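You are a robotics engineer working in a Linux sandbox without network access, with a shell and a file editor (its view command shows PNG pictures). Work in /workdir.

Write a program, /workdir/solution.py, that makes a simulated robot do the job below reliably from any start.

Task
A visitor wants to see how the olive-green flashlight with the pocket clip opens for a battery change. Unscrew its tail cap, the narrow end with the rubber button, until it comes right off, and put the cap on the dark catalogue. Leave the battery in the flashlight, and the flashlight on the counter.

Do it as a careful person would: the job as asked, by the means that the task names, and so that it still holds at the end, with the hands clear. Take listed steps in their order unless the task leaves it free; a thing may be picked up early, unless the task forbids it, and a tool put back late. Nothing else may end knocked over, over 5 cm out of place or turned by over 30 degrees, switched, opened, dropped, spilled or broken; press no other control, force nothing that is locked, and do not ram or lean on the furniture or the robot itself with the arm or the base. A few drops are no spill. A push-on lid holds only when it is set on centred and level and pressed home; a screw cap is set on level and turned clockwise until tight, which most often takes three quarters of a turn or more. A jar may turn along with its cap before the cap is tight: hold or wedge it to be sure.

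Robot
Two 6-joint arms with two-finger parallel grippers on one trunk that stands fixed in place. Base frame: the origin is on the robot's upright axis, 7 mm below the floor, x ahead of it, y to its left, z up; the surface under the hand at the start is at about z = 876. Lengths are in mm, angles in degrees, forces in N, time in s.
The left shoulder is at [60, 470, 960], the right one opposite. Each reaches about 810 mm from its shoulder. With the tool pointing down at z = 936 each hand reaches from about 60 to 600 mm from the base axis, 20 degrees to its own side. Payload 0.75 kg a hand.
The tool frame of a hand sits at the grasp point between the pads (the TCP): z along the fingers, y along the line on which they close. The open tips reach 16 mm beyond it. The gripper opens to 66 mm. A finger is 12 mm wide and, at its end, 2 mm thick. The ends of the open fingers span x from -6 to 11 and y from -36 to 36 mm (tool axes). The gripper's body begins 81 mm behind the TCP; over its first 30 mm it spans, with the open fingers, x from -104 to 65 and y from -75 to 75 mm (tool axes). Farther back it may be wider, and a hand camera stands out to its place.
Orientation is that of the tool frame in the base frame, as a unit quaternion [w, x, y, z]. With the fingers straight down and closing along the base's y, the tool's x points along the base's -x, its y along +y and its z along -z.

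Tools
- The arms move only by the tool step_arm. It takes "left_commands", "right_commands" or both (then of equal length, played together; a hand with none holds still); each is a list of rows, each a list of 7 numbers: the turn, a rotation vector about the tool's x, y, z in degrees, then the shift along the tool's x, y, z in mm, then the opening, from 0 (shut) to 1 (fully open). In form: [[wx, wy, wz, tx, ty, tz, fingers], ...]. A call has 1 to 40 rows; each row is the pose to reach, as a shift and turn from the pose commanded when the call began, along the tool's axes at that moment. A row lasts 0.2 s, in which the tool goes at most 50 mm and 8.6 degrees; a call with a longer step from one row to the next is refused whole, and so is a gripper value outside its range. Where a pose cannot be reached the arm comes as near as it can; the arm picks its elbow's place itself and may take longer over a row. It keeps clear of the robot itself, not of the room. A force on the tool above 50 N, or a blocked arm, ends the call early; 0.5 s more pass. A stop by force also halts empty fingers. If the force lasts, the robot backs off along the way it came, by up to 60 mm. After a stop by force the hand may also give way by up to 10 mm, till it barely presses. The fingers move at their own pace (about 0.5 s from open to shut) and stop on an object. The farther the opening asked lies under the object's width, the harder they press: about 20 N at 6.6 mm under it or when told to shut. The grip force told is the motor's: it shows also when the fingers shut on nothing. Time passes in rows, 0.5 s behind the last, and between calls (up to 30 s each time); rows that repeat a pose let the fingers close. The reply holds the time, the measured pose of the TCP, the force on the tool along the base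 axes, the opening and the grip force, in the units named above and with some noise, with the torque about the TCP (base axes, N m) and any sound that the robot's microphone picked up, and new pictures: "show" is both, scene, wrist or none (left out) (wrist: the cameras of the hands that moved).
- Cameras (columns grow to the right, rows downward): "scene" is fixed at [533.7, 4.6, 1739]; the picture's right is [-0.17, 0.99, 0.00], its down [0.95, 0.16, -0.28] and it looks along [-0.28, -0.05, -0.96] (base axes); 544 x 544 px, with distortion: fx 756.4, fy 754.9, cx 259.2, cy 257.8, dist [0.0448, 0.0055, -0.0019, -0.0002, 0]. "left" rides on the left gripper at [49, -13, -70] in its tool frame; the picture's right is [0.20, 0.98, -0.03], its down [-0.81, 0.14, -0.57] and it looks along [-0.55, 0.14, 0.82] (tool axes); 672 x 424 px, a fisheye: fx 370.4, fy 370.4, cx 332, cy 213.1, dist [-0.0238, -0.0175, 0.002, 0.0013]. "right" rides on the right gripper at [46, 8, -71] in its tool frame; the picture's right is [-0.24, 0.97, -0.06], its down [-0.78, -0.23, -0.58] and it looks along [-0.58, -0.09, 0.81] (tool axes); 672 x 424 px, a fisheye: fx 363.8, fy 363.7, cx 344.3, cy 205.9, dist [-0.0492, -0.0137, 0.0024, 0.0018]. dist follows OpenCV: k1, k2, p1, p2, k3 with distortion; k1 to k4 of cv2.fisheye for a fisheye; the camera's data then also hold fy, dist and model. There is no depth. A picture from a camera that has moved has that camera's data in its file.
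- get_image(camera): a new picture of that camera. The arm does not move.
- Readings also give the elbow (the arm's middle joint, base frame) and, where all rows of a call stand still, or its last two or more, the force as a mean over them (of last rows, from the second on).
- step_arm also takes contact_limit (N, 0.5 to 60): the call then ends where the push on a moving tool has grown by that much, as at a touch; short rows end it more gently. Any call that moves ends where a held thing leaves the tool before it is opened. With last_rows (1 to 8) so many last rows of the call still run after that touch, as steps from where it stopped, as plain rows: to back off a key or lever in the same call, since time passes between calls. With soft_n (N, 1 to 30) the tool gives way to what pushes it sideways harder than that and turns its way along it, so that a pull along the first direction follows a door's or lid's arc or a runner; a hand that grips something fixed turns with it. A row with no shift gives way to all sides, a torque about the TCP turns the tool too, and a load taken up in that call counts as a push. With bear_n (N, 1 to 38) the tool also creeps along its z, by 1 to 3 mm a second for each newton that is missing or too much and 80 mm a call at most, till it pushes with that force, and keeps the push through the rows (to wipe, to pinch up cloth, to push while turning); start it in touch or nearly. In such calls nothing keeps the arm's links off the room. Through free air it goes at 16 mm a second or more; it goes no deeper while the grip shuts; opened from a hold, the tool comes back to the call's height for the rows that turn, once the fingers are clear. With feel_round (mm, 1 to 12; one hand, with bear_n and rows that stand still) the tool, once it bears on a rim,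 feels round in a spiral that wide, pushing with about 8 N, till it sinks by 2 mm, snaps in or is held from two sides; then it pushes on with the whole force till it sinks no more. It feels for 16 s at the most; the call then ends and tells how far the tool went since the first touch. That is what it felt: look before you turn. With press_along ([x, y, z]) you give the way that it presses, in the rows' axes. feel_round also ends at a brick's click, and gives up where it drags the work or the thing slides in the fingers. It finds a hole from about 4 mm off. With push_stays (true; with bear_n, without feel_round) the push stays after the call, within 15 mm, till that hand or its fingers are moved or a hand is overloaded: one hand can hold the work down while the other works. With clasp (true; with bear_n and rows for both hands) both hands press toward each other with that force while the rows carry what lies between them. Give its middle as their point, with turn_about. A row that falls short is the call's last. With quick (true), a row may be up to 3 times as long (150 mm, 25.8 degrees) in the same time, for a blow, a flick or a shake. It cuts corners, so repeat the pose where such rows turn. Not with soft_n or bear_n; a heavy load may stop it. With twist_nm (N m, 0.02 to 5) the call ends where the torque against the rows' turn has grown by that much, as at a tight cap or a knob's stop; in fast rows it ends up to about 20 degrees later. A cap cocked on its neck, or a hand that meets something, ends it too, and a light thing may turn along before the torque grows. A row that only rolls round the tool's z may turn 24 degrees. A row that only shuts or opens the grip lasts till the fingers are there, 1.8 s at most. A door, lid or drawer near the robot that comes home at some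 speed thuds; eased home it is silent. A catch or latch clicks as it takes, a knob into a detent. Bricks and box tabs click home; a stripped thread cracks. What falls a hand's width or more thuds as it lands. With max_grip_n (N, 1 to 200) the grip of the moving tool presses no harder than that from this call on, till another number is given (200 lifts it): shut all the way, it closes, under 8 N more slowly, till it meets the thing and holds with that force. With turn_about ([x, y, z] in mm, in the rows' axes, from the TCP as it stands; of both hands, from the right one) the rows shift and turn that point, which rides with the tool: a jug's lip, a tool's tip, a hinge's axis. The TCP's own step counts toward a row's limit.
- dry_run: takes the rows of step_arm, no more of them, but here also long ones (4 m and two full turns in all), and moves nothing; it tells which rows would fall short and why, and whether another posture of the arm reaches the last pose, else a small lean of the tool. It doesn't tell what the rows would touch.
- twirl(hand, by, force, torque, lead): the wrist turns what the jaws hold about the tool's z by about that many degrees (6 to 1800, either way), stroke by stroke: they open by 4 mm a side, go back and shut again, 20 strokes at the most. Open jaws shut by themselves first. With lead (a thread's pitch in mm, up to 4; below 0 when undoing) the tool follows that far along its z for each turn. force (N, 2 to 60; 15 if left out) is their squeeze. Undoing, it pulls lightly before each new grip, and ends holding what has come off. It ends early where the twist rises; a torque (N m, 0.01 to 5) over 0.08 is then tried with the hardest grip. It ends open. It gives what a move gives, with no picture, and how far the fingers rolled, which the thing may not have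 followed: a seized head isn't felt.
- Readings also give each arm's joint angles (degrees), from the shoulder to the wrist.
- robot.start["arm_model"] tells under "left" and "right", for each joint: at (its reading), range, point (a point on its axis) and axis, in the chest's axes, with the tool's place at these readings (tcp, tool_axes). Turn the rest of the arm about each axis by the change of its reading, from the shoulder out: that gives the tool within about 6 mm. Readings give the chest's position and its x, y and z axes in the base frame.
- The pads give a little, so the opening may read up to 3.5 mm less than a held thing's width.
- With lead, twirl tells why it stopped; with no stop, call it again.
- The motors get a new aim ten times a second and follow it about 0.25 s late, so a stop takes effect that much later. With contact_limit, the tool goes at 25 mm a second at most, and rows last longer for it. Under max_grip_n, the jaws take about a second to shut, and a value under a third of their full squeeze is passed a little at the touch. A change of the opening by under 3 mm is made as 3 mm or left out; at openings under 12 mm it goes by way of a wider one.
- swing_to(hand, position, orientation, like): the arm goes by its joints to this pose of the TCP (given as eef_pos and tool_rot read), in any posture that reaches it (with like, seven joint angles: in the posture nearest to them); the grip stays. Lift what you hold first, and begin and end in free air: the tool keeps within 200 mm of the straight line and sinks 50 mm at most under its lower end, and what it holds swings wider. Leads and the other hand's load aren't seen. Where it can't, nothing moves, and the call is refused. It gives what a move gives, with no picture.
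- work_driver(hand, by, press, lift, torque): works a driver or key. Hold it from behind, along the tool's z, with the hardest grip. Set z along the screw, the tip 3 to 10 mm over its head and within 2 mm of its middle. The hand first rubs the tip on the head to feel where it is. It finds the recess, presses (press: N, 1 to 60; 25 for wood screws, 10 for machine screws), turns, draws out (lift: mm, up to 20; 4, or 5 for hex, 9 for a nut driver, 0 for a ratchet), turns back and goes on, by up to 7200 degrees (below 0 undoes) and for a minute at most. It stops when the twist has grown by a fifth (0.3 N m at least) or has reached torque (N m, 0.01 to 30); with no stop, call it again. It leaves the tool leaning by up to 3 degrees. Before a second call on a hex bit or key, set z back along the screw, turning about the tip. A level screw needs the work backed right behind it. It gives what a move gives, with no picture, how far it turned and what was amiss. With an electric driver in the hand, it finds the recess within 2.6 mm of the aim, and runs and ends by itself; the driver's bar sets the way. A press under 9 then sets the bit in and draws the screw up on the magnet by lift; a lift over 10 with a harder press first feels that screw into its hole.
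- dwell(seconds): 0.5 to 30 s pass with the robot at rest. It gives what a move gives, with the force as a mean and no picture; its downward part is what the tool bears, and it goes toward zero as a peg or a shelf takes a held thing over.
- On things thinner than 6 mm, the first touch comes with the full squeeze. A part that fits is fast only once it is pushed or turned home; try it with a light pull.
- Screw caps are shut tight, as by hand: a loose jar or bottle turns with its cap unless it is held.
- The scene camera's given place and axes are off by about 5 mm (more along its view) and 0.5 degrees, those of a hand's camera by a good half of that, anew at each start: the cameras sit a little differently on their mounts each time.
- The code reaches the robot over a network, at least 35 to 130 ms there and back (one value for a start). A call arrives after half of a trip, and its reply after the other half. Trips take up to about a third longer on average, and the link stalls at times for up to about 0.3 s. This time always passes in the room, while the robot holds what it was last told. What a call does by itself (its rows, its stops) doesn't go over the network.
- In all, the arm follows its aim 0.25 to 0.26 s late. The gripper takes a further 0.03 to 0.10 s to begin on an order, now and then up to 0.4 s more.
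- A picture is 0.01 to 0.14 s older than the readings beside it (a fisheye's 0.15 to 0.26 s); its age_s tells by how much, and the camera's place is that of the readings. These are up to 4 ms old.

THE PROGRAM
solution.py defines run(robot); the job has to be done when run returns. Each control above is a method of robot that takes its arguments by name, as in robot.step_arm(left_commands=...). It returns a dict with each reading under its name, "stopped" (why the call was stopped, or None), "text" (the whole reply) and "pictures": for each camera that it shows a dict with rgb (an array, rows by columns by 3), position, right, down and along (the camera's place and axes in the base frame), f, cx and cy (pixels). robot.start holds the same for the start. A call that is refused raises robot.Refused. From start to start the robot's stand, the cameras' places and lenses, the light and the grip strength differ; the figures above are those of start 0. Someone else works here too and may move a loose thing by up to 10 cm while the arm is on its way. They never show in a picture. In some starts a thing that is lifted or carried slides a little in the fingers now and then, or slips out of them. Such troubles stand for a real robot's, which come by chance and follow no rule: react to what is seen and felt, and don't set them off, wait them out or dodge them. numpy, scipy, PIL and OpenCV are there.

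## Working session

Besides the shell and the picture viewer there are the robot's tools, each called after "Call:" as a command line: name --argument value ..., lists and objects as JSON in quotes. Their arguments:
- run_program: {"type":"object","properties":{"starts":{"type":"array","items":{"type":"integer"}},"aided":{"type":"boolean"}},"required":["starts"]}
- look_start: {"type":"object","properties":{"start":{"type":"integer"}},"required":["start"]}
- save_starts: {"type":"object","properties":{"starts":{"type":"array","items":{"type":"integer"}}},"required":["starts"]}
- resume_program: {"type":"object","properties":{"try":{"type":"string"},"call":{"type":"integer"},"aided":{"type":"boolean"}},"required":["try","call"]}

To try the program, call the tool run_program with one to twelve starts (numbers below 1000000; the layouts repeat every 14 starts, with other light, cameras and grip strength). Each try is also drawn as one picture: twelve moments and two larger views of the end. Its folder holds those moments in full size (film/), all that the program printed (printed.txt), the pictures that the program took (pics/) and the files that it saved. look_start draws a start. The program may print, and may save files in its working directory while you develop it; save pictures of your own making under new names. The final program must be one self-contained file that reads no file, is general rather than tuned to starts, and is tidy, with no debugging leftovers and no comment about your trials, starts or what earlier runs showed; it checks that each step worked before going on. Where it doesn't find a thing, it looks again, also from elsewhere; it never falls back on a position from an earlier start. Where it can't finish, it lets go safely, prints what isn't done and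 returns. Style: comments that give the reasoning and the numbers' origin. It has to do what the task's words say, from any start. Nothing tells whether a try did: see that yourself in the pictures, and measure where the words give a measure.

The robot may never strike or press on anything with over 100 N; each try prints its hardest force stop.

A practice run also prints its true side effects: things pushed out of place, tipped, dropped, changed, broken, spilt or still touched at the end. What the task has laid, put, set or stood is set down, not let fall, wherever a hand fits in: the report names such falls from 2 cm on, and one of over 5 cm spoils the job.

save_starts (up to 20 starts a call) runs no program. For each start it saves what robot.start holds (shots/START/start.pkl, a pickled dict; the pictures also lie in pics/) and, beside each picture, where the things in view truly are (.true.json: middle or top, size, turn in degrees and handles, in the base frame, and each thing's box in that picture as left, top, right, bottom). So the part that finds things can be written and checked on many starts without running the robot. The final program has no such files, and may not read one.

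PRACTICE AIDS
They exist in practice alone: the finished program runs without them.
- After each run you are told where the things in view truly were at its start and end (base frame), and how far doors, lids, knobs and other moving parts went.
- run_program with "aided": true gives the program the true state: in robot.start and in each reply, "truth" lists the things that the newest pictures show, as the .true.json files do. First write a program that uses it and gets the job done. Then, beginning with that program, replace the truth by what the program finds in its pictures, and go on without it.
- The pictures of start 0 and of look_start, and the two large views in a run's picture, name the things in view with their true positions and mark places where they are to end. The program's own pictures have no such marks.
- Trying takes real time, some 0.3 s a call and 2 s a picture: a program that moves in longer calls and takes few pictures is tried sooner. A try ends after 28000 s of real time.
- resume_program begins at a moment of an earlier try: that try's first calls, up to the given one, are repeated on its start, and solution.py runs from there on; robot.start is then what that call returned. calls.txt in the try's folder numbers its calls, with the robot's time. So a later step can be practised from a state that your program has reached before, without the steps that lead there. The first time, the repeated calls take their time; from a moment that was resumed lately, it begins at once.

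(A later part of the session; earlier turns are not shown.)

```bash
cd /workdir && cat dev/xlib.py dev/v.py dev/mont.py dev/showlog.py; cat solution.py | tail -80
```

```text
import numpy as np, pickle, cv2
from scipy.spatial.transform import Rotation as Rot
np.set_printoptions(precision=1,suppress=True,linewidth=160)
def q2R(q): return Rot.from_quat([q[1],q[2],q[3],q[0]]).as_matrix()
def R2q(R):
    x,y,z,w=Rot.from_matrix(R).as_quat(); return [float(w),float(x),float(y),float(z)]
def Rz(a): return Rot.from_euler('z',a,degrees=True).as_matrix()
def Ry(a): return Rot.from_euler('y',a,degrees=True).as_matrix()
def Rx(a): return Rot.from_euler('x',a,degrees=True).as_matrix()
DOWN=np.diag([-1.,1,-1])
class Arm:
    def __init__(s,robot,side,W):
        s.r=robot;s.side=side;s.W=W
        s.p,s.R=s.pose(); s.g=1.0
    def pose(s):
        d=s.W['last'];return np.array(d[s.side+'_eef_pos']),q2R(d[s.side+'_tool_rot'])
    def say(s,tag):
        d=s.W['last'];p,R=s.pose()
        print(tag,s.side,'t',d['clock'],'p',p,'err',p-s.p,np.degrees(Rot.from_matrix(R@s.R.T).as_rotvec()),'F',d[s.side+'_wrist_force'],'M',d[s.side+'_moment'],'w',d[s.side+'_width'],d[s.side+'_grasp_force'],'q',np.array(d[s.side+'_joint angles']).round(0),d['stopped'])
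    def go(s,p=None,R=None,g=None,v=30,w=7,hold=2,**kw):
        p=s.p if p is None else np.array(p,float); R=s.R if R is None else R
        if g is not None: s.g=g
        rv=np.degrees(Rot.from_matrix(s.R.T@R).as_rotvec()); t=s.R.T@(p-s.p)
        n=int(max(1,np.ceil(np.linalg.norm(t)/v),np.ceil(np.linalg.norm(rv)/w)))
        if n+hold>40:
            s.go((p+s.p)/2,s.R@Rot.from_rotvec(rv/2,degrees=True).as_matrix(),v=v,w=w,hold=0,**kw)
            return s.go(p,R,v=v,w=w,hold=hold,**kw)
        rows=[[*map(float,rv*min(1,(i+1)/n)),*map(float,t*min(1,(i+1)/n)),s.g] for i in range(n+hold)]
        d=s.r.step_arm(**{s.side+'_commands':rows},**kw)
        s.W['last']=d;s.p=p;s.R=R
        return d
def truth(d,name):
    for t in d.get('truth',[]) if isinstance(d.get('truth'),list) else d.get('truth',{}).get('things',[]):
        if t['name']==name: return t
def project(c,P):
    P=np.atleast_2d(P)-c['position']
    x,y,z=P@c['right'],P@c['down'],P@c['along']
    k=c['dist']
    if c['model']=='fisheye':
        r=np.hypot(x,y)+1e-9;th=np.arctan2(r,z)
        td=th*(1+k[0]*th**2+k[1]*th**4+k[2]*th**6+k[3]*th**8)
        u,v=x/r*td,y/r*td
    else:
        a,b=x/z,y/z;r2=a*a+b*b;f=1+k[0]*r2+k[1]*r2**2+k[4]*r2**3
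        u=a*f+2*k[2]*a*b+k[3]*(r2+2*a*a);v=b*f+k[2]*(r2+2*b*b)+2*k[3]*a*b
    return np.stack([c['cx']+c['f']*u,c['cy']+c['fy']*v],-1)
class Kin:
    """FK from arm_model"""
    def __init__(s,start,side):
        m=start['arm_model'][side];k=[0,1,3,4,5,6]
        s.o=np.array(start['chest position'])
        s.at=np.array(m['at'])[k];s.rng=np.array(m['range'])[k]
        s.pt=np.array(m['point'])[k]+s.o;s.ax=np.array(m['axis'])[k];s.ax/=np.linalg.norm(s.ax,axis=1)[:,None]
        s.tcp=np.array(m['tcp'])+s.o;s.R0=Rot.from_matrix(np.array(m['tool_axes']).T).as_matrix()
    def fk(s,q,full=False):
        R=np.eye(3);t=np.zeros(3);P=[];A=[]
        for i in range(6):
            P.append(R@s.pt[i]+t);A.append(R@s.ax[i])
            Ri=cv2.Rodrigues(s.ax[i]*np.radians(q[i]-s.at[i]))[0]
            t=t+R@(s.pt[i]-Ri@s.pt[i]);R=R@Ri
        if full: return R@s.tcp+t,R@s.R0,np.array(P),np.array(A)
        return R@s.tcp+t,R@s.R0
SGN={'left':-1,'right':1}
def shoulder(side): return np.array([60.,-470*SGN[side],960.])
def fk(side,q):
    s=SGN[side];R=Rz(s*q[0])@Ry(q[1]);E=shoulder(side)+R@[59.55,0,300]
    R=R@Ry(q[2]);W=E+R@[0,0,300];R=R@Rz(s*q[3])@Ry(q[4])@Rz(s*q[5])
    return W+199.7*R[:,2],R,E,W
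def ik(side,p,R,flip=False):
    s=SGN[side];w=p-199.7*R[:,2]-shoulder(side)
    a=np.degrees(np.arctan2(w[1],w[0]));r=np.hypot(*w[:2]);D=np.linalg.norm(w)
    L=np.hypot(59.55,300);off=np.degrees(np.arctan2(59.55,300))
    c=(D*D-L*L-9e4)/(600*L)
    if abs(c)>1: return None
    b=np.arccos(c)
    q1=np.degrees(np.arctan2(r,w[2])-np.arctan2(300*np.sin(b),L+300*np.cos(b)))-off;q2=np.degrees(b)+off
    M=(Rz(a)@Ry(q1+q2)).T@R
    q4=np.degrees(np.arccos(np.clip(M[2,2],-1,1)));q3=np.degrees(np.arctan2(M[1,2],M[0,2]));q5=np.degrees(np.arctan2(M[2,1],-M[2,0]))
    if flip: q4=-q4;q3=(q3+360)%360-180;q5=(q5+360)%360-180
    return np.array([s*a,q1,q2,s*q3,q4,s*q5])
def rays(c,uv):
    uv=np.asarray(uv,float).reshape(-1,2)
    a=(uv[:,0]-c['cx'])/c['f'];b=(uv[:,1]-c['cy'])/c['fy'];k=c['dist']
    if c['model']=='fisheye':
        td=np.hypot(a,b)+1e-9;th=td.copy()
        for i in range(8): th=td/(1+k[0]*th**2+k[1]*th**4+k[2]*th**6+k[3]*th**8)
        d=np.c_[a/td*np.sin(th),b/td*np.sin(th),np.cos(th)]
    else:
        u=cv2.undistortPoints(np.c_[a,b][:,None],np.eye(3),np.array(k,float))[:,0]
        d=np.c_[u,np.ones(len(u))];d/=np.linalg.norm(d,axis=1)[:,None]
    return d@np.array([c['right'],c['down'],c['along']])
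def triang(O,D):
    A=sum(np.eye(3)-np.outer(d,d) for d in D);b=sum((np.eye(3)-np.outer(d,d))@o for o,d in zip(O,D))
    return np.linalg.solve(A,b)
def align(a,b):
    a=a/np.linalg.norm(a);b=b/np.linalg.norm(b);v=np.cross(a,b);n=np.linalg.norm(v)
    return np.eye(3) if n<1e-9 else Rot.from_rotvec(v/n*np.arctan2(n,a@b)).as_matrix()
def reach(A,p,R,n=3,**kw):
    for i in range(n):
        pm,Rm=A.pose()
        if i and np.linalg.norm(pm-p)<1.2: break
        A.go(A.p+(p-pm),R@Rm.T@A.R,**kw)
import sys,glob,pickle,json,time; sys.path.insert(0,'/workdir/dev')
from mont import mont,Image
for _f in sorted(glob.glob('/workdir/parts/[1-8]*.py')): exec(compile(open(_f).read(),_f,'exec'))
np.set_printoptions(precision=1,suppress=True,linewidth=170)
def truth(d,name):
    for t in d['truth']:
        if t['name']==name: return t
def draw(pic,pose,L,profile=None,crop=True,size=260,olive=False):
    profile=profile or WHOLE
    im=(255*(pic.rgb/255.)**0.55).astype(np.uint8)
    if olive: im=np.dstack([(pic.olive*255).astype(np.uint8)]*3)
    pts,n=outline(pic,pose,L,profile);px=pic.project(pose.at(pts))
    if crop and len(px):
        c=(px.min(0)+px.max(0))/2;h=(px.max(0)-px.min(0)).max()/2+14;k=size/(2*h)
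        im=cv2.warpAffine(im,np.array([[k,0,-(c[0]-h)*k],[0,k,-(c[1]-h)*k]]),(size,size));px=(px-c+h)*k
    im=im.copy()
    for u in px: cv2.circle(im,tuple(int(round(x)) for x in u),1,(255,0,0),-1)
    return Image.fromarray(im)
import pickle,numpy as np,sys
from PIL import Image,ImageDraw
def mont(ims,cols,out,labels=None):
    w=max(i.size[0] for i in ims);h=max(i.size[1] for i in ims)
    rows=(len(ims)+cols-1)//cols
    M=Image.new('RGB',(w*cols,h*rows))
    for k,i in enumerate(ims):
        M.paste(i,((k%cols)*w,(k//cols)*h))
        if labels: ImageDraw.Draw(M).text(((k%cols)*w+4,(k//cols)*h+4),str(labels[k]),fill=(255,255,0))
    M.save(out)
if __name__=='__main__':
    for n,ss in enumerate([range(0,6),range(6,12),range(12,18)]):
        ims=[Image.fromarray(pickle.load(open(f'shots/{s}/start.pkl','rb'))['pictures']['scene']['rgb']) for s in ss]
        mont(ims,3,f'dev/m{n}.png',list(ss))
import sys; sys.path.insert(0,'dev')
from mont import *
from xlib import *
L=pickle.load(open(sys.argv[1]+'/log.pkl','rb'))
sel=[int(x) for x in sys.argv[2:]] or range(len(L))
ims=[];lab=[]
for i in sel:
    tag,d=L[i][:2]
    for cam,c in d['pictures'].items():
        im=(255*(c['rgb']/255.)**0.6).astype(np.uint8).copy()
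        for t in d.get('truth',[]):
            if t['name'] in('tail cap','slim clip flashlight') and t['tilt']<10:
                for z in t['foot_top_z']:
                    a=np.linspace(0,2*np.pi,24);r=t['size'][0]/2
                    P=np.c_[t['centre'][0]+r*np.cos(a),t['centre'][1]+r*np.sin(a),z+0*a]
                    for u in project(c,P): cv2.circle(im,tuple(int(round(x)) for x in u),0,(255,0,0),-1)
        ims.append(Image.fromarray(im));lab.append(f'{i} {tag}')
mont(ims,2,'dev/m0.png',lab)
    if c['model']=='fisheye':
        r=np.hypot(x,y)+1e-9;th=np.arctan2(r,z)
        td=th*(1+k[0]*th**2+k[1]*th**4+k[2]*th**6+k[3]*th**8)
        u,v=x/r*td,y/r*td
    else:
        a,b=x/z,y/z;r2=a*a+b*b;f=1+k[0]*r2+k[1]*r2**2+k[4]*r2**3
        u=a*f+2*k[2]*a*b+k[3]*(r2+2*a*a);v=b*f+k[2]*(r2+2*b*b)+2*k[3]*a*b
    return np.stack([c['cx']+c['f']*u,c['cy']+c['fy']*v],-1)
class Kin:
    """FK from arm_model"""
    def __init__(s,start,side):
        m=start['arm_model'][side];k=[0,1,3,4,5,6]
        s.o=np.array(start['chest position'])
        s.at=np.array(m['at'])[k];s.rng=np.array(m['range'])[k]
        s.pt=np.array(m['point'])[k]+s.o;s.ax=np.array(m['axis'])[k];s.ax/=np.linalg.norm(s.ax,axis=1)[:,None]
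        s.tcp=np.array(m['tcp'])+s.o;s.R0=Rot.from_matrix(np.array(m['tool_axes']).T).as_matrix()
    def fk(s,q,full=False):
        R=np.eye(3);t=np.zeros(3);P=[];A=[]
        for i in range(6):
            P.append(R@s.pt[i]+t);A.append(R@s.ax[i])
            Ri=cv2.Rodrigues(s.ax[i]*np.radians(q[i]-s.at[i]))[0]
            t=t+R@(s.pt[i]-Ri@s.pt[i]);R=R@Ri
        if full: return R@s.tcp+t,R@s.R0,np.array(P),np.array(A)
        return R@s.tcp+t,R@s.R0
SGN={'left':-1,'right':1}
def shoulder(side): return np.array([60.,-470*SGN[side],960.])
def fk(side,q):
    s=SGN[side];R=Rz(s*q[0])@Ry(q[1]);E=shoulder(side)+R@[59.55,0,300]
    R=R@Ry(q[2]);W=E+R@[0,0,300];R=R@Rz(s*q[3])@Ry(q[4])@Rz(s*q[5])
    return W+199.7*R[:,2],R,E,W
def ik(side,p,R,flip=False):
    s=SGN[side];w=p-199.7*R[:,2]-shoulder(side)
    a=np.degrees(np.arctan2(w[1],w[0]));r=np.hypot(*w[:2]);D=np.linalg.norm(w)
    L=np.hypot(59.55,300);off=np.degrees(np.arctan2(59.55,300))
    c=(D*D-L*L-9e4)/(600*L)
    if abs(c)>1: return None
    b=np.arccos(c)
    q1=np.degrees(np.arctan2(r,w[2])-np.arctan2(300*np.sin(b),L+300*np.cos(b)))-off;q2=np.degrees(b)+off
    M=(Rz(a)@Ry(q1+q2)).T@R
    q4=np.degrees(np.arccos(np.clip(M[2,2],-1,1)));q3=np.degrees(np.arctan2(M[1,2],M[0,2]));q5=np.degrees(np.arctan2(M[2,1],-M[2,0]))
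    if flip: q4=-q4;q3=(q3+360)%360-180;q5=(q5+360)%360-180
    return np.array([s*a,q1,q2,s*q3,q4,s*q5])
def rays(c,uv):
    uv=np.asarray(uv,float).reshape(-1,2)
    a=(uv[:,0]-c['cx'])/c['f'];b=(uv[:,1]-c['cy'])/c['fy'];k=c['dist']
    if c['model']=='fisheye':
        td=np.hypot(a,b)+1e-9;th=td.copy()
        for i in range(8): th=td/(1+k[0]*th**2+k[1]*th**4+k[2]*th**6+k[3]*th**8)
        d=np.c_[a/td*np.sin(th),b/td*np.sin(th),np.cos(th)]
    else:
        u=cv2.undistortPoints(np.c_[a,b][:,None],np.eye(3),np.array(k,float))[:,0]
        d=np.c_[u,np.ones(len(u))];d/=np.linalg.norm(d,axis=1)[:,None]
    return d@np.array([c['right'],c['down'],c['along']])
def triang(O,D):
    A=sum(np.eye(3)-np.outer(d,d) for d in D);b=sum((np.eye(3)-np.outer(d,d))@o for o,d in zip(O,D))
    return np.linalg.solve(A,b)
def align(a,b):
    a=a/np.linalg.norm(a);b=b/np.linalg.norm(b);v=np.cross(a,b);n=np.linalg.norm(v)
    return np.eye(3) if n<1e-9 else Rot.from_rotvec(v/n*np.arctan2(n,a@b)).as_matrix()
def reach(A,p,R,n=3,**kw):
    for i in range(n):
        pm,Rm=A.pose()
        if i and np.linalg.norm(pm-p)<1.2: break
        A.go(A.p+(p-pm),R@Rm.T@A.R,**kw)
def run(robot):
    W={'last':robot.start}
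    side='right'
    A=Arm(robot,side,W)
    np.set_printoptions(precision=2)
    def say(tag):
        d=W['last'];p,R=A.pose()
        print(f'{tag:16s}',(p-A.p).round(1),ik(side,p,R)-ik(side,A.p,A.R),np.round(d[side+'_wrist_force']))
    A.go([400,-200,1080],Rz(40)@Ry(155));say('go')
    for i in range(3): A.go(hold=5);say('hold')
    W['last']=robot.dwell(seconds=3);say('dwell')
    for v,dp in ((10,[0,0,-30]),(3,[0,0,30]),(3,[0,0,-30]),(3,[23,19,0]),(3,[-23,-19,0]),(3,[-19,23,0]),(3,[19,-23,0])):
        A.go(A.p+dp,v=v,hold=0);say(f'{v} {dp}');A.go(hold=4);say('hold')
    for dz in (2,2,2,2,-2,-2,-2,-2):
        A.go(A.p+[0,0,dz]);say(f'{dz}')
    d=robot.dry_run(right_commands=[[0,0,0,0,0,0,1],[0,0,0,-500,0,0,1]]);print({k:v for k,v in d.items()})
```

View /workdir/start0/pics/000_scene.png

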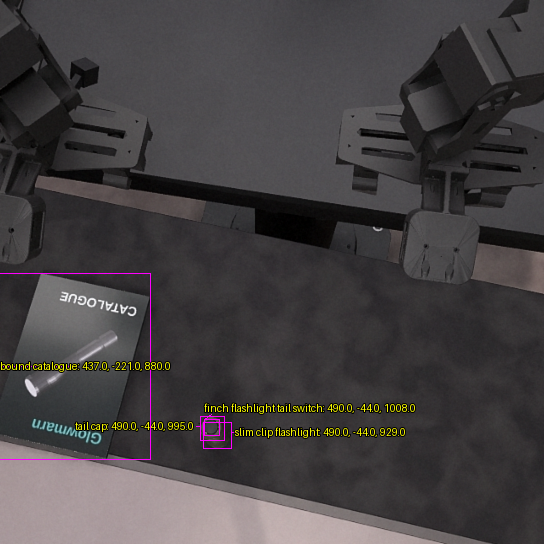

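```bash
cd /workdir && cat shots/0/pics/*scene*.true.json | python3 -c "
import json,sys
d=json.load(sys.stdin)
for t in (d if isinstance(d,list) else d.get('things',d)): print(t)
" | cut -c1-330; python3 -c "
import pickle
d=pickle.load(open('shots/0/start.pkl','rb'))
print(d.keys()); print(d['arm_model'])
"; nproc; free -g; ls runs/009_start13 runs/009_start13/film
```

```text
{'name': 'slim clip flashlight', 'centre': [490.0, -44.0, 929.0], 'size': [28.0, 28.0, 107.0], 'yaw': -14.0, 'tilt': 0, 'foot_top_z': [876.0, 983.0], 'box': [203, 422, 231, 448]}
{'name': 'finch flashlight tail switch', 'centre': [490.0, -44.0, 1008.0], 'handles': [[490.0, -44.0, 1010.0]], 'moves': 'slides', 'axis': [0.0, 0.0, -1.0], 'now': -0.0, 'shut_open': [0.0, 2.0], 'box': [204, 419, 219, 435]}
{'name': 'tail cap', 'centre': [490.0, -44.0, 995.0], 'size': [23.0, 23.0, 22.0], 'yaw': -14.0, 'tilt': 0, 'foot_top_z': [983.0, 1006.0], 'box': [200, 416, 224, 440]}
{'name': 'bound catalogue', 'centre': [437.0, -221.0, 880.0], 'size': [132.0, 188.0, 9.0], 'yaw': -93.0, 'tilt': 0, 'foot_top_z': [876.0, 884.0], 'box': [-10, 273, 150, 459]}
{'name': 'lid', 'centre': [502.0, -461.0, 1071.0], 'size': [29.0, 29.0, 12.0], 'yaw': -103.0, 'tilt': 0, 'foot_top_z': [1065.0, 1077.0]}
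{'name': 'water bottle', 'centre': [502.0, -461.0, 975.0], 'size': [59.0, 59.0, 198.0], 'yaw': -103.0, 'tilt': 0, 'foot_top_z': [876.0, 1074.0]}
{'name': 'lid', 'centre': [638.0, -369.0, 1071.0], 'size': [29.0, 29.0, 12.0], 'yaw': -58.0, 'tilt': 0, 'foot_top_z': [1065.0, 1077.0]}
{'name': 'water bottle', 'centre': [638.0, -369.0, 975.0], 'size': [59.0, 59.0, 198.0], 'yaw': -58.0, 'tilt': 0, 'foot_top_z': [876.0, 1074.0]}
dict_keys(['stopped', 'text', 'clock', 'left_eef_pos', 'left_tool_rot', 'left_wrist_force', 'left_moment', 'left_width', 'left_grasp_force', 'left_joint angles', 'left_elbow', 'right_eef_pos', 'right_tool_rot', 'right_wrist_force', 'right_moment', 'right_width', 'right_grasp_force', 'right_joint angles', 'right_elbow', 'chest position', 'chest axes', 'pictures', 'arm_model'])
{'left': {'at': [60.02, 16.77, 0.0, 53.04, 0.0, 110.94, 59.91], 'range': [[-175.0, 175.0], [-104.0, 70.0], [0.0, 0.0], [2.0, 178.0], [-175.0, 175.0], [-105.0, 126.0], [-175.0, 175.0]], 'point': [[60.0, 470.0, -48.1], [60.0, 470.0, 0.0], [60.0, 470.0, 0.0], [131.7, 345.7, 270.1], [225.5, 183.1, 339.1], [272.4, 101.8, 373.6], [271.7, 103.0, 268.9]], 'axis': [[0.0, 0.0, -1.0], [0.8662, 0.4997, 0.0], [0.0, 0.0, 0.0], [0.8662, 0.4997, 0.0], [-0.469, 0.8129, -0.3452], [0.8662, 0.4997, 0.0], [0.0066, -0.0113, 0.9999]], 'slides': [False, False, False, False, False, False, False], 'tcp': [271.2, 104.0, 173.9], 'tool_axes': [[-1.0, 0.001, 0.0058], [0.0011, 0.9999, 0.0113], [-0.0058, 0.0113, -0.9999]]}, 'right': {'at': [49.64, 5.34, 0.0, 69.04, -0.07, 106.23, 49.62], 'range': [[-175.0, 175.0], [-104.0, 70.0], [0.0, 0.0], [2.0, 178.0], [-175.0, 175.0], [-105.0, 126.0], [-175.0, 175.0]], 'point': [[60.0, -470.0, -48.0], [60.0, -470.0, 0.0], [60.0, -470.0, 0.0], [116.5, -403.5, 293.2], [241.2, -256.8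, 347.0], [303.6, -183.4, 373.9], [302.9, -184.3, 269.2]], 'axis': [[0.0, 0.0, 1.0], [-0.762, 0.6475, 0.0], [0.0, 0.0, 0.0], [-0.762, 0.6475, 0.0], [0.6236, 0.7339, 0.2692], [-0.7618, 0.6478, -0.0011], [-0.0061, -0.0089, -0.9999]], 'slides': [False, False, False, False, False, False, False], 'tcp': [302.4, -185.2, 174.2], 'tool_axes': [[-1.0, 0.0007, 0.0053], [0.0006, 1.0, -0.0089], [-0.0053, -0.0089, -0.9999]]}}
2
               total        used        free      shared  buff/cache   available
Mem:               3           0           3           0           0           3
Swap:              0           0           0
runs/009_start13:
calls.txt
film
film.png
log.pkl
pics
printed.txt
solution.py

runs/009_start13/film:
00_0s.png
01_6s.png
02_12s.png
03_12s.png
04_18s.png
05_26s.png
06_34s.png
07_39s.png
08_45s.png
09_45s.png
10_51s.png
11_51s.png
```

View /workdir/runs/009_start8/film.png

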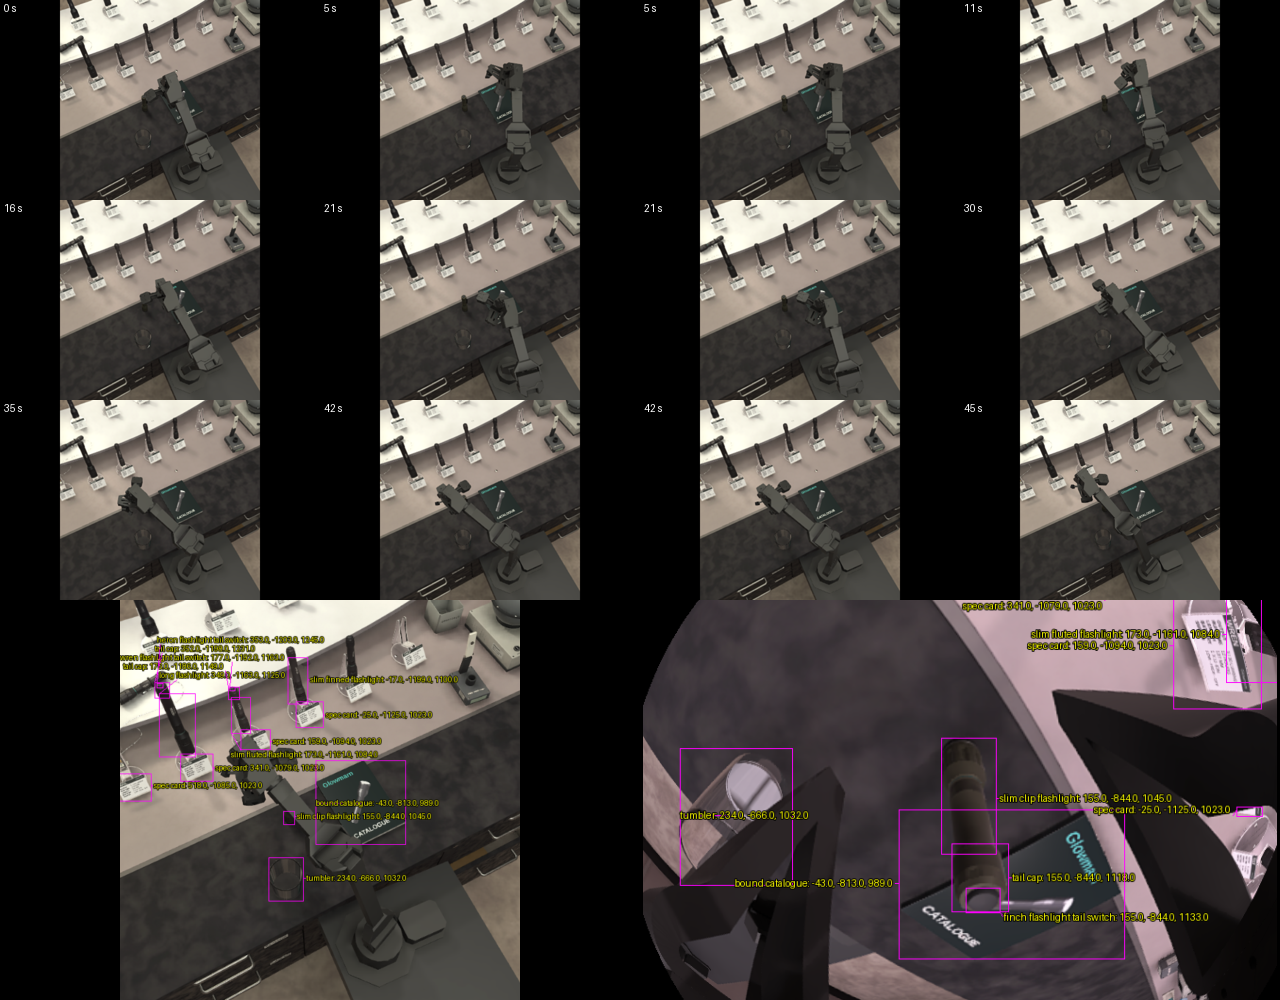

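```bash
cd /workdir && python3 - <<'E'
import json,glob,pickle,numpy as np
for s in range(20):
    seen={}
    for f in glob.glob(f'shots/{s}/pics/*.true.json'):
        d=json.load(open(f))
        for t in (d if isinstance(d,list) else d.get('things',d)):
            seen[(t['name'],tuple(t.get('centre',[])))]=t
    d=pickle.load(open(f'shots/{s}/start.pkl','rb'))
    print(s,'L',np.round(d['left_eef_pos']),np.round(d['left_joint angles']),'R',np.round(d['right_eef_pos']),np.round(d['right_joint angles']),'cam',np.round(d['pictures']['scene']['position']))
    print('   ','; '.join(f"{n[:12]} {[int(x) for x in c]}" for (n,c),t in seen.items() if n in('slim clip flashlight','bound catalogue','water bottle','tumbler','mug')), sorted({n for n,c in seen}-{'slim clip flashlight','bound catalogue','water bottle','tumbler','mug','lid','tail cap','finch flashlight tail switch','finch flashlight pocket clip'}))
E
```

```text
0 L [ 271.  104. 1134.] [ 60.  17.   0.  53.   0. 111.  60.] R [ 302. -185. 1134.] [ 50.   5.   0.  69.  -0. 106.  50.] cam [ 534.    5. 1739.]
    slim clip fl [490, -44, 929]; bound catalo [437, -221, 880]; water bottle [502, -461, 975]; water bottle [638, -369, 975] []
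1 L [ 309.  174. 1151.] [ 50.   9.   0.  60.   0. 111.  50.] R [ 272. -102. 1126.] [ 60.  16.   0.  55.   0. 109.  60.] cam [ 551.  -54. 1754.]
    slim clip fl [578, 30, 921]; bound catalo [536, -143, 871]; water bottle [586, -335, 967] []
2 L [  66.  734. 1188.] [-89. -13.   0.  79.   0. 115. -89.] R [ 300. -470. 1158.] [  0. -19.   0.  91.   0. 109.   0.] cam [ 612.  141. 2214.]
    slim clip fl [118, 836, 1024]; water bottle [-37, 815, 1075]; bound catalo [286, 776, 969] ['slim fluted flashlight', 'spec card']
3 L [ 300.  470. 1158.] [  0. -19.   0.  91.  -0. 109.   0.] R [ 300. -470. 1158.] [  0. -19.   0.  91.   0. 109.  -0.] cam [ 930. -659. 1681.]
    slim clip fl [598, 116, 1050]; water bottle [620, 293, 1102] ['battery tester', 'tester contact arm']
4 L [ 289.  304. 1225.] [ 36.  -6.   0.  63.   0. 123.  36.] R [ 300. -470. 1158.] [ -0. -19.   0.  91.   0. 109.  -0.] cam [ 671.   -4. 2235.]
    slim clip fl [421, 761, 1055] []
5 L [ 300.  470. 1158.] [  0. -19.   0.  91.  -0. 109.   0.] R [  66. -736. 1217.] [-89. -10.   0.  70.   0. 120. -89.] cam [  78.  111. 2284.]
    slim clip fl [147, -842, 1050]; water bottle [277, -779, 1102]; water bottle [267, -645, 1102]; bound catalo [-49, -829, 994]; tumbler [-292, -789, 1037] ['spec card']
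6 L [ 144.  721. 1224.] [-72.  -9.   0.  67.   0. 123. -72.] R [ 300. -470. 1158.] [ -0. -19.   0.  91.   0. 109.   0.] cam [ -22.  -22. 2208.]
    slim clip fl [530, 505, 1056]; mug [372, 682, 1046]; water bottle [531, 712, 1108] ['battery', 'ink pad', 'ink pad lid', 'lumen meter power key', 'lumen meter zero key', 'order card', 'pen', 'rubber stamp']
7 L [ 262.  124. 1119.] [ 60.  10.   0.  65.   0. 105.  60.] R [ 280.  -77. 1118.] [ 61.  23.   0.  46.   0. 111.  61.] cam [ 516.  230. 1706.]
    slim clip fl [520, 30, 914]; bound catalo [483, -140, 865]; water bottle [662, 49, 960] []
8 L [ 300.  470. 1157.] [ -0. -19.   0.  91.   0. 109.  -0.] R [  66. -738. 1210.] [-89. -10.   0.  71.  -0. 119. -89.] cam [ 350. -218. 2314.]
    slim clip fl [155, -844, 1045]; bound catalo [-43, -813, 989]; tumbler [234, -666, 1032] ['spec card']
9 L [ 300.  470. 1158.] [  0. -19.   0.  91.  -0. 109.   0.] R [ 285. -308. 1224.] [ 36.  -6.   0.  64.  -0. 123.  36.] cam [ 641.  133. 2142.]
    slim clip fl [542, -502, 1056]; tumbler [621, -396, 1043] []
10 L [ 300.  188. 1130.] [ 50.   4.   0.  71.  -0. 105.  50.] R [ 276.  -89. 1128.] [ 60.  20.   0.  48.   0. 112.  60.] cam [ 452.  217. 1733.]
    slim clip fl [498, 46, 925]; bound catalo [469, -130, 876]; water bottle [654, 127, 970] []
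11 L [ 275.   94. 1160.] [ 60.  24.   0.  37.   0. 120.  60.] R [ 258. -134. 1160.] [ 60.  11.   0.  56.   0. 114.  59.] cam [ 572. -213. 1757.]
    slim clip fl [565, 4, 954]; bound catalo [524, -159, 903]; water bottle [571, -384, 1000] []
12 L [ 275.   95. 1160.] [ 60.  23.   0.  37.   0. 120.  60.] R [ 289. -206. 1160.] [ 49.   2.   0.  68.   0. 111.  49.] cam [ 605.   55. 1757.]
    slim clip fl [547, -66, 953]; bound catalo [481, -227, 902]; water bottle [508, -493, 1000] []
13 L [ 281.   74. 1137.] [ 61.  27.   0.  36.   0. 118.  61.] R [ 309. -172. 1138.] [ 50.   9.   0.  64.  -0. 108.  50.] cam [ 561.  -23. 1756.]
    slim clip fl [544, -71, 933]; bound catalo [495, -227, 884] []
14 L [ 281.   75. 1133.] [ 61.  26.   0.  39.   0. 116.  61.] R [ 305. -181. 1161.] [ 50.   8.   0.  59.   0. 113.  50.] cam [ 497. -266. 1715.]
    slim clip fl [490, -43, 929]; bound catalo [437, -221, 880]; water bottle [502, -461, 975]; water bottle [638, -368, 975] []
15 L [ 258.  132. 1126.] [ 60.   9.   0.  66.   0. 106.  60.] R [ 269. -111. 1126.] [ 60.  14.   0.  58.   0. 108.  60.] cam [ 526.  216. 1736.]
    slim clip fl [578, 30, 921]; bound catalo [536, -143, 871]; water bottle [586, -335, 967] []
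16 L [  66.  738. 1185.] [-89. -11.   0.  78.   0. 115. -89.] R [ 300. -470. 1158.] [  0. -19.   0.  91.   0. 109.   0.] cam [ 587.  222. 2225.]
    slim clip fl [118, 836, 1024]; water bottle [-37, 815, 1075]; bound catalo [286, 776, 969] ['slim fluted flashlight', 'spec card']
17 L [ 287.  208. 1218.] [ 49.   8.   0.  48.   0. 125.  49.] R [ 300. -470. 1158.] [  0. -19.   0.  91.   0. 109.  -0.] cam [ 368. -266. 2019.]
    slim clip fl [598, 116, 1050]; water bottle [620, 293, 1102]; bound catalo [530, -80, 993] ['battery tester', 'tester contact arm']
18 L [ 291.  302. 1226.] [ 36.  -5.   0.  62.  -0. 123.  36.] R [ 300. -470. 1157.] [ -0. -19.   0.  91.   0. 109.  -0.] cam [ 176.  179. 2277.]
    slim clip fl [421, 761, 1055] []
19 L [ 300.  470. 1158.] [  0. -19.   0.  91.  -0. 109.   0.] R [  67. -736. 1216.] [-89. -10.   0.  70.   0. 120. -89.] cam [ 600. -288. 2251.]
    slim clip fl [147, -842, 1050]; water bottle [277, -779, 1102]; water bottle [267, -645, 1102]; bound catalo [-49, -829, 994]; tumbler [-292, -789, 1037] ['spec card']
```

```bash
cd /workdir && python3 - <<'E'
import pickle,numpy as np,json,glob
d=pickle.load(open('shots/0/start.pkl','rb'))
for k in('left_eef_pos','left_tool_rot','left_joint angles','left_width','chest position'): print(k,d[k])
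print({k:v for k,v in d['pictures']['left'].items() if k!='rgb'})
L=pickle.load(open('runs/009_start13/log.pkl','rb'))
for t in L[3][1]['truth']: print(t)
for s in range(20):
    d=pickle.load(open(f'shots/{s}/start.pkl','rb'));print(s,d['chest position'],d['chest axes'][0],d['left_width'],end=' | ')
E
cat runs/010_start0/printed.txt | cut -c1-200; cat runs/010_start0/calls.txt | head -5; cat runs/008_start2/printed.txt | cut -c1-260 | head -40
```

```text
left_eef_pos [271.0, 104.0, 1133.9]
left_tool_rot [-0.003, 0.001, 1.0, 0.005]
left_joint angles [60.0, 16.8, 0.0, 53.0, 0.0, 110.9, 59.9]
left_width 66.0
chest position [-0.0, -0.0, 960.1]
{'position': array([ 222.8,   90.2, 1205.4]), 'right': array([-0.1926,  0.9803,  0.0441]), 'down': array([0.8157, 0.1349, 0.5626]), 'along': array([ 0.5456,  0.1443, -0.8255]), 'f': 370.4, 'cx': 332.0, 'cy': 213.1, 'fy': 370.4, 'dist': array([-0.0238, -0.0175,  0.002 ,  0.0013]), 'model': 'fisheye', 'age_s': 0.211}
{'name': 'slim clip flashlight', 'centre': [544.0, -71.0, 933.0], 'size': [28.0, 28.0, 108.0], 'yaw': -4.0, 'tilt': 0, 'foot_top_z': [879.0, 987.0]}
{'name': 'finch flashlight tail switch', 'centre': [544.0, -71.0, 1012.0], 'handles': [[544.0, -71.0, 1014.0]], 'moves': 'slides', 'axis': [0.0, 0.0, -1.0], 'now': -0.0, 'shut_open': [0.0, 2.0]}
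{'name': 'tail cap', 'centre': [544.0, -71.0, 999.0], 'size': [23.0, 23.0, 23.0], 'yaw': -4.0, 'tilt': 0, 'foot_top_z': [987.0, 1010.0]}
{'name': 'bound catalogue', 'centre': [495.0, -227.0, 884.0], 'size': [135.0, 206.0, 9.0], 'yaw': -95.0, 'tilt': 0, 'foot_top_z': [879.0, 888.0]}
{'name': 'spec card', 'centre': [771.0, -258.0, 914.0], 'size': [69.0, 44.0, 1.0], 'yaw': -92.0, 'tilt': 50, 'foot_top_z': [897.0, 931.0]}
{'name': 'lid', 'centre': [696.0, 61.0, 1075.0], 'size': [29.0, 29.0, 12.0], 'yaw': 15.0, 'tilt': 0, 'foot_top_z': [1069.0, 1081.0]}
{'name': 'spec card', 'centre': [772.0, -92.0, 914.0], 'size': [69.0, 44.0, 1.0], 'yaw': -93.0, 'tilt': 50, 'foot_top_z': [897.0, 931.0]}
{'name': 'slim finned flashlight', 'centre': [837.0, -262.0, 983.0], 'size': [26.0, 26.0, 132.0], 'yaw': -92.0, 'tilt': 21, 'foot_top_z': [916.0, 1049.0]}
{'name': 'water bottle', 'centre': [696.0, 61.0, 979.0], 'size': [60.0, 60.0, 199.0], 'yaw': 15.0, 'tilt': 0, 'foot_top_z': [879.0, 1078.0]}
{'name': 'slim fluted flashlight', 'centre': [833.0, -90.0, 968.0], 'size': [26.0, 26.0, 101.0], 'yaw': -93.0, 'tilt': 21, 'foot_top_z': [916.0, 1020.0]}
{'name': 'tail cap', 'centre': [855.0, -91.0, 1026.0], 'size': [23.0, 23.0, 23.0], 'yaw': -93.0, 'tilt': 21, 'foot_top_z': [1011.0, 1041.0]}
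{'name': 'wren flashlight tail switch', 'centre': [860.0, -92.0, 1038.0], 'handles': [[861.0, -92.0, 1040.0]], 'moves': 'slides', 'axis': [-0.36, 0.02, -0.93], 'now': -0.0, 'shut_open': [0.0, 2.0]}
{'name': 'spec card', 'centre': [786.0, 69.0, 914.0], 'size': [69.0, 44.0, 1.0], 'yaw': -94.0, 'tilt': 50, 'foot_top_z': [897.0, 931.0]}
{'name': 'long flashlight', 'centre': [861.0, 64.0, 1004.0], 'size': [35.0, 35.0, 176.0], 'yaw': -94.0, 'tilt': 18, 'foot_top_z': [915.0, 1093.0]}
0 [-0.0, -0.0, 960.1] [1.0, 0.0, 0.0] 66.0 | 1 [0.0, 0.0, 960.1] [1.0, 0.0, 0.0] 65.9 | 2 [-0.1, -0.1, 959.8] [1.0, 0.0, 0.0] 65.9 | 3 [-0.1, -0.1, 960.0] [1.0, 0.0, 0.0] 66.0 | 4 [0.0, -0.0, 959.8] [1.0, 0.0, 0.0] 65.9 | 5 [-0.0, 0.1, 959.9] [1.0, 0.0001, 0.0] 66.1 | 6 [0.1, 0.0, 960.0] [1.0, 0.0, 0.0] 66.0 | 7 [-0.0, 0.0, 959.9] [1.0, -0.0004, 0.0] 65.9 | 8 [0.1, -0.0, 960.1] [1.0, 0.0002, 0.0] 66.0 | 9 [0.1, -0.1, 959.9] [1.0, 0.0, 0.0] 66.0 | 10 [0.1, 0.1, 959.9] [1.0, -0.0001, 0.0] 65.9 | 11 [0.1, -0.1, 959.9] [1.0, 0.0002, 0.0] 65.9 | 12 [-0.0, -0.1, 959.9] [1.0, -0.0003, 0.0] 66.1 | 13 [0.0, 0.0, 960.1] [1.0, 0.0, 0.0] 66.0 | 14 [-0.0, -0.0, 959.9] [1.0, 0.0004, 0.0] 66.0 | 15 [-0.1, 0.1, 959.9] [1.0, 0.0, 0.0] 66.0 | 16 [-0.2, 0.0, 959.9] [1.0, 0.0, 0.0] 65.9 | 17 [0.1, 0.1, 960.1] [1.0, 0.0, 0.0] 65.9 | 18 [-0.0, 0.1, 960.0] [1.0, 0.0, 0.0] 65.9 | 19 [0.1, 0.1, 960.1] [1.0, 0.0001, 0.0] 66.0 | go               [ 2.9  2.2 -8.4] [-0.1   1.59 -0.67  0.23  0.54  0.09] [14. 12.  8.]
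hold             [ 2.9  2.2 -8.4] [-0.1   1.59 -0.67  0.23  0.54  0.09] [14. 12.  6.]
hold             [ 2.9  2.2 -8.4] [-0.1   1.59 -0.67  0.23  0.54  0.09] [13. 13.  7.]
hold             [ 2.9  2.2 -8.4] [-0.1   1.59 -0.67  0.23  0.54  0.09] [13. 11.  7.]
dwell            [ 2.9  2.2 -8.4] [-0.1   1.59 -0.67  0.23  0.54  0.09] [14. 12.  7.]
10 [0, 0, -30]   [ 2.3  1.1 -4.9] [-0.07  1.28 -0.93 -0.01  0.92  0.29] [13. 10.  5.]
hold             [ 2.3  1.  -5.1] [-0.08  1.27 -0.88 -0.    0.88  0.28] [13.  9.  6.]
3 [0, 0, 30]     [  0.3   0.2 -13.9] [-0.07  1.3   0.6   0.16  0.07  0.01] [-0.  1. -9.]
hold             [  0.5   0.2 -13.3] [-0.09  1.32  0.45  0.17  0.19 -0.01] [  1.  -1. -10.]
3 [0, 0, -30]    [ 1.3  0.5 -5.2] [-0.09  0.92 -0.37  0.08  0.46  0.09] [12. 10.  6.]
hold             [ 1.3  0.5 -5.3] [-0.09  0.93 -0.36  0.08  0.44  0.09] [12. 10.  6.]
3 [23, 19, 0]    [-2.4 -2.1  1.8] [-0.04 -0.69  0.56  0.06  0.03  0.18] [-13. -10.  -9.]
hold             [-2.3 -2.   1.8] [-0.04 -0.66  0.52  0.06  0.04  0.18] [-14. -10.  -8.]
3 [-23, -19, 0]  [ 1.2  1.6 -8.5] [ 0.07  1.32 -0.31 -0.    0.38  0.31] [14. 12.  6.]
hold             [ 1.2  1.6 -8.6] [ 0.07  1.32 -0.29 -0.    0.36  0.31] [15. 11.  6.]
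3 [-19, 23, 0]   [ 1.1  0.1 -8.2] [-0.13  1.12 -0.14  0.11  0.42  0.04] [9. 7. 2.]
hold             [ 1.1  0.2 -8.2] [-0.12  1.14 -0.16  0.11  0.42  0.06] [8. 7. 1.]
3 [19, -23, 0]   [ 0.3  2.  -8.3] [ 0.27  1.18 -0.16 -0.23  0.28  0.43] [12. 10.  3.]
hold             [ 0.3  1.9 -8.3] [ 0.2   1.15 -0.12 -0.07  0.23  0.31] [12. 10.  3.]
2                [  0.1   1.8 -10.4] [ 0.21  1.15  0.29 -0.07 -0.17  0.31] [ 5.  5. -6.]
2                [ -0.4   0.9 -12.7] [ 0.22  1.24  0.51 -0.23 -0.09  0.52] [-0.  1. -9.]
2                [ -0.9   0.5 -13.2] [ 0.2   1.18  0.65 -0.18 -0.06  0.49] [ -0.   2. -11.]
2                [  0.7  -0.1 -12.1] [-0.09  1.22  0.43  0.07 -0.03 -0.03] [ 0.  0. -8.]
-2               [  0.7  -0.1 -10. ] [-0.09  1.19  0.07  0.06  0.37 -0.03] [ 5.  5. -2.]
-2               [ 1.8  0.7 -7.5] [-0.1   1.2  -0.33  0.07  0.4  -0.03] [12. 10.  6.]
-2               [ 1.7  0.5 -7.3] [-0.11  1.16 -0.32  0.04  0.42  0.08] [13. 10.  6.]
-2               [ 1.2  0.3 -7. ] [-0.06  1.   -0.16 -0.02  0.31  0.14] [14. 10.  5.]
{'stopped': None, 'text': 'right hand would fall short: row 2 (row 2: the arm is stretched; short by 335.0 mm and 0.0 degrees; no clear posture reaches the last pose from here)', 'right hand would fal
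1 2.4 s step_arm
2 4.2 s step_arm
3 5.9 s step_arm
4 7.7 s step_arm
5 11.3 s dwell
17 left t 17.0 p [ 130.8  826.9 1097.4] err [ 3.1 -1.  -9.9] [-1.4 -0.  69. ] F [2.5, 10.0, 29.7] M [-0.19, 0.17, -0.15] w 24.3 33.6 q [-80.   0.   0.  83.   3.  96. -11.] None
       [('slim ', [120.0, 831.0, 1024.0], 143.0, 0), ('tail ', [120.0, 831.0, 1097.0], 150.0, 0)]
1 left t 22.1 p [ 129.7  826.5 1097.5] err [ 2.  -1.4 -9.8] [-3.3  1.1 88.9] F [1.1, 1.9, 14.6] M [-0.06, 0.13, -0.09] w 24.3 32.9 q [-80.   1.   0.  82.   3.  97.   9.] None
       [('slim ', [119.0, 831.0, 1024.0], 159.0, 0), ('tail ', [119.0, 831.0, 1097.0], 169.0, 0)]
free left t 24.3 p [ 129.3  826.6 1097.4] err [ 1.6 -1.3 -9.9] [ -8.8   2.5 179.5] F [0.5, 2.2, 14.8] M [-0.49, 0.25, -0.06] w 24.3 33.1 q [-80.   1.   0.  82.   3.  97. 100.] None
       [('slim ', [118.0, 831.0, 1024.0], 166.0, 0), ('tail ', [118.0, 831.0, 1097.0], -100.0, 1)]
stroke left t 33.3 p [ 127.5  827.  1089.5] err [ -0.2  -0.9 -17.8] [   8.6   -4.3 -179.7] F [0.0, 0.1, 5.1] M [0.0, 0.08, -0.07] w 26.2 33.2 q [-81.   2.   0.  83.   3.  97. 100.] None
       [('slim ', [114.0, 836.0, 1024.0], -15.0, 3), ('tail ', [116.0, 832.0, 1098.0], 81.0, 3)]
stroke left t 42.4 p [ 129.   826.3 1089.2] err [  1.3  -1.6 -18.1] [ -8.6   4.9 179.3] F [-0.5, -3.6, 0.1] M [-0.25, 0.19, -0.03] w 25.9 33.3 q [-81.   2.   0.  82.   3.  97.  99.] None
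       [('slim ', [120.0, 828.0, 1024.0], 162.0, 3), ('tail ', [116.0, 829.0, 1098.0], -102.0, 3)]
stroke left t 51.2 p [ 129.   826.1 1089.4] err [  1.3  -1.8 -17.9] [ -8.4   4.9 179.6] F [-3.2, -14.8, -3.8] M [0.4, 0.02, -0.01] w 23.0 32.5 q [-81.   2.   0.  82.   3.  97. 100.] None
       [('slim ', [111.0, 834.0, 1025.0], -23.0, 4), ('tail ', [113.0, 830.0, 1098.0], 79.0, 4)]
stroke left t 60.2 p [ 129.   826.1 1090.2] err [  1.3  -1.8 -17.1] [   8.8   -5.  -179.7] F [-2.6, -14.5, -9.1] M [0.18, -0.02, 0.0] w 0.0 25.9 q [-81.   2.   0.  82.   3.  97. 100.] None
       []
stroke left t 69.3 p [ 129.8  827.3 1090.6] err [  2.1  -0.6 -16.7] [ -8.8   4.5 179.6] F [1.6, 1.9, 4.9] M [-0.38, 0.16, -0.01] w 0.0 25.7 q [-81.   2.   0.  82.   3.  97. 100.] None
       []
stroke left t 78.4 p [ 129.1  826.  1090.5] err [  1.4  -1.9 -16.8] [ -8.8   5.2 179.5] F [-1.3, -10.9, -7.8] M [0.23, 0.02, -0.05] w 0.0 25.7 q [-81.   2.   0.  82.   3.  98. 100.] None
       []
lift left t 81.3 p [ 127.2  826.8 1135.9] err [ 0.1 -1.3  0.5] [0.3 0.  0. ] F [-2.1, -16.7, -13.8] M [0.41, 0.04, 0.02] w 0.0 25.6 q [-81.   4.   0.  71.   3. 106. 100.] None
       []
side left t 82.9 p [ 164.4  826.7 1137.6] err [-2.6 -1.5  0.3] [0.2 0.1 0.2] F [-5.8, -15.9, -14.6] M [0.4, -0.02, 0.02] w 0.0 25.6 q [-75.   5.   0.  69.   3. 107. 106.] None
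       []
[]
```

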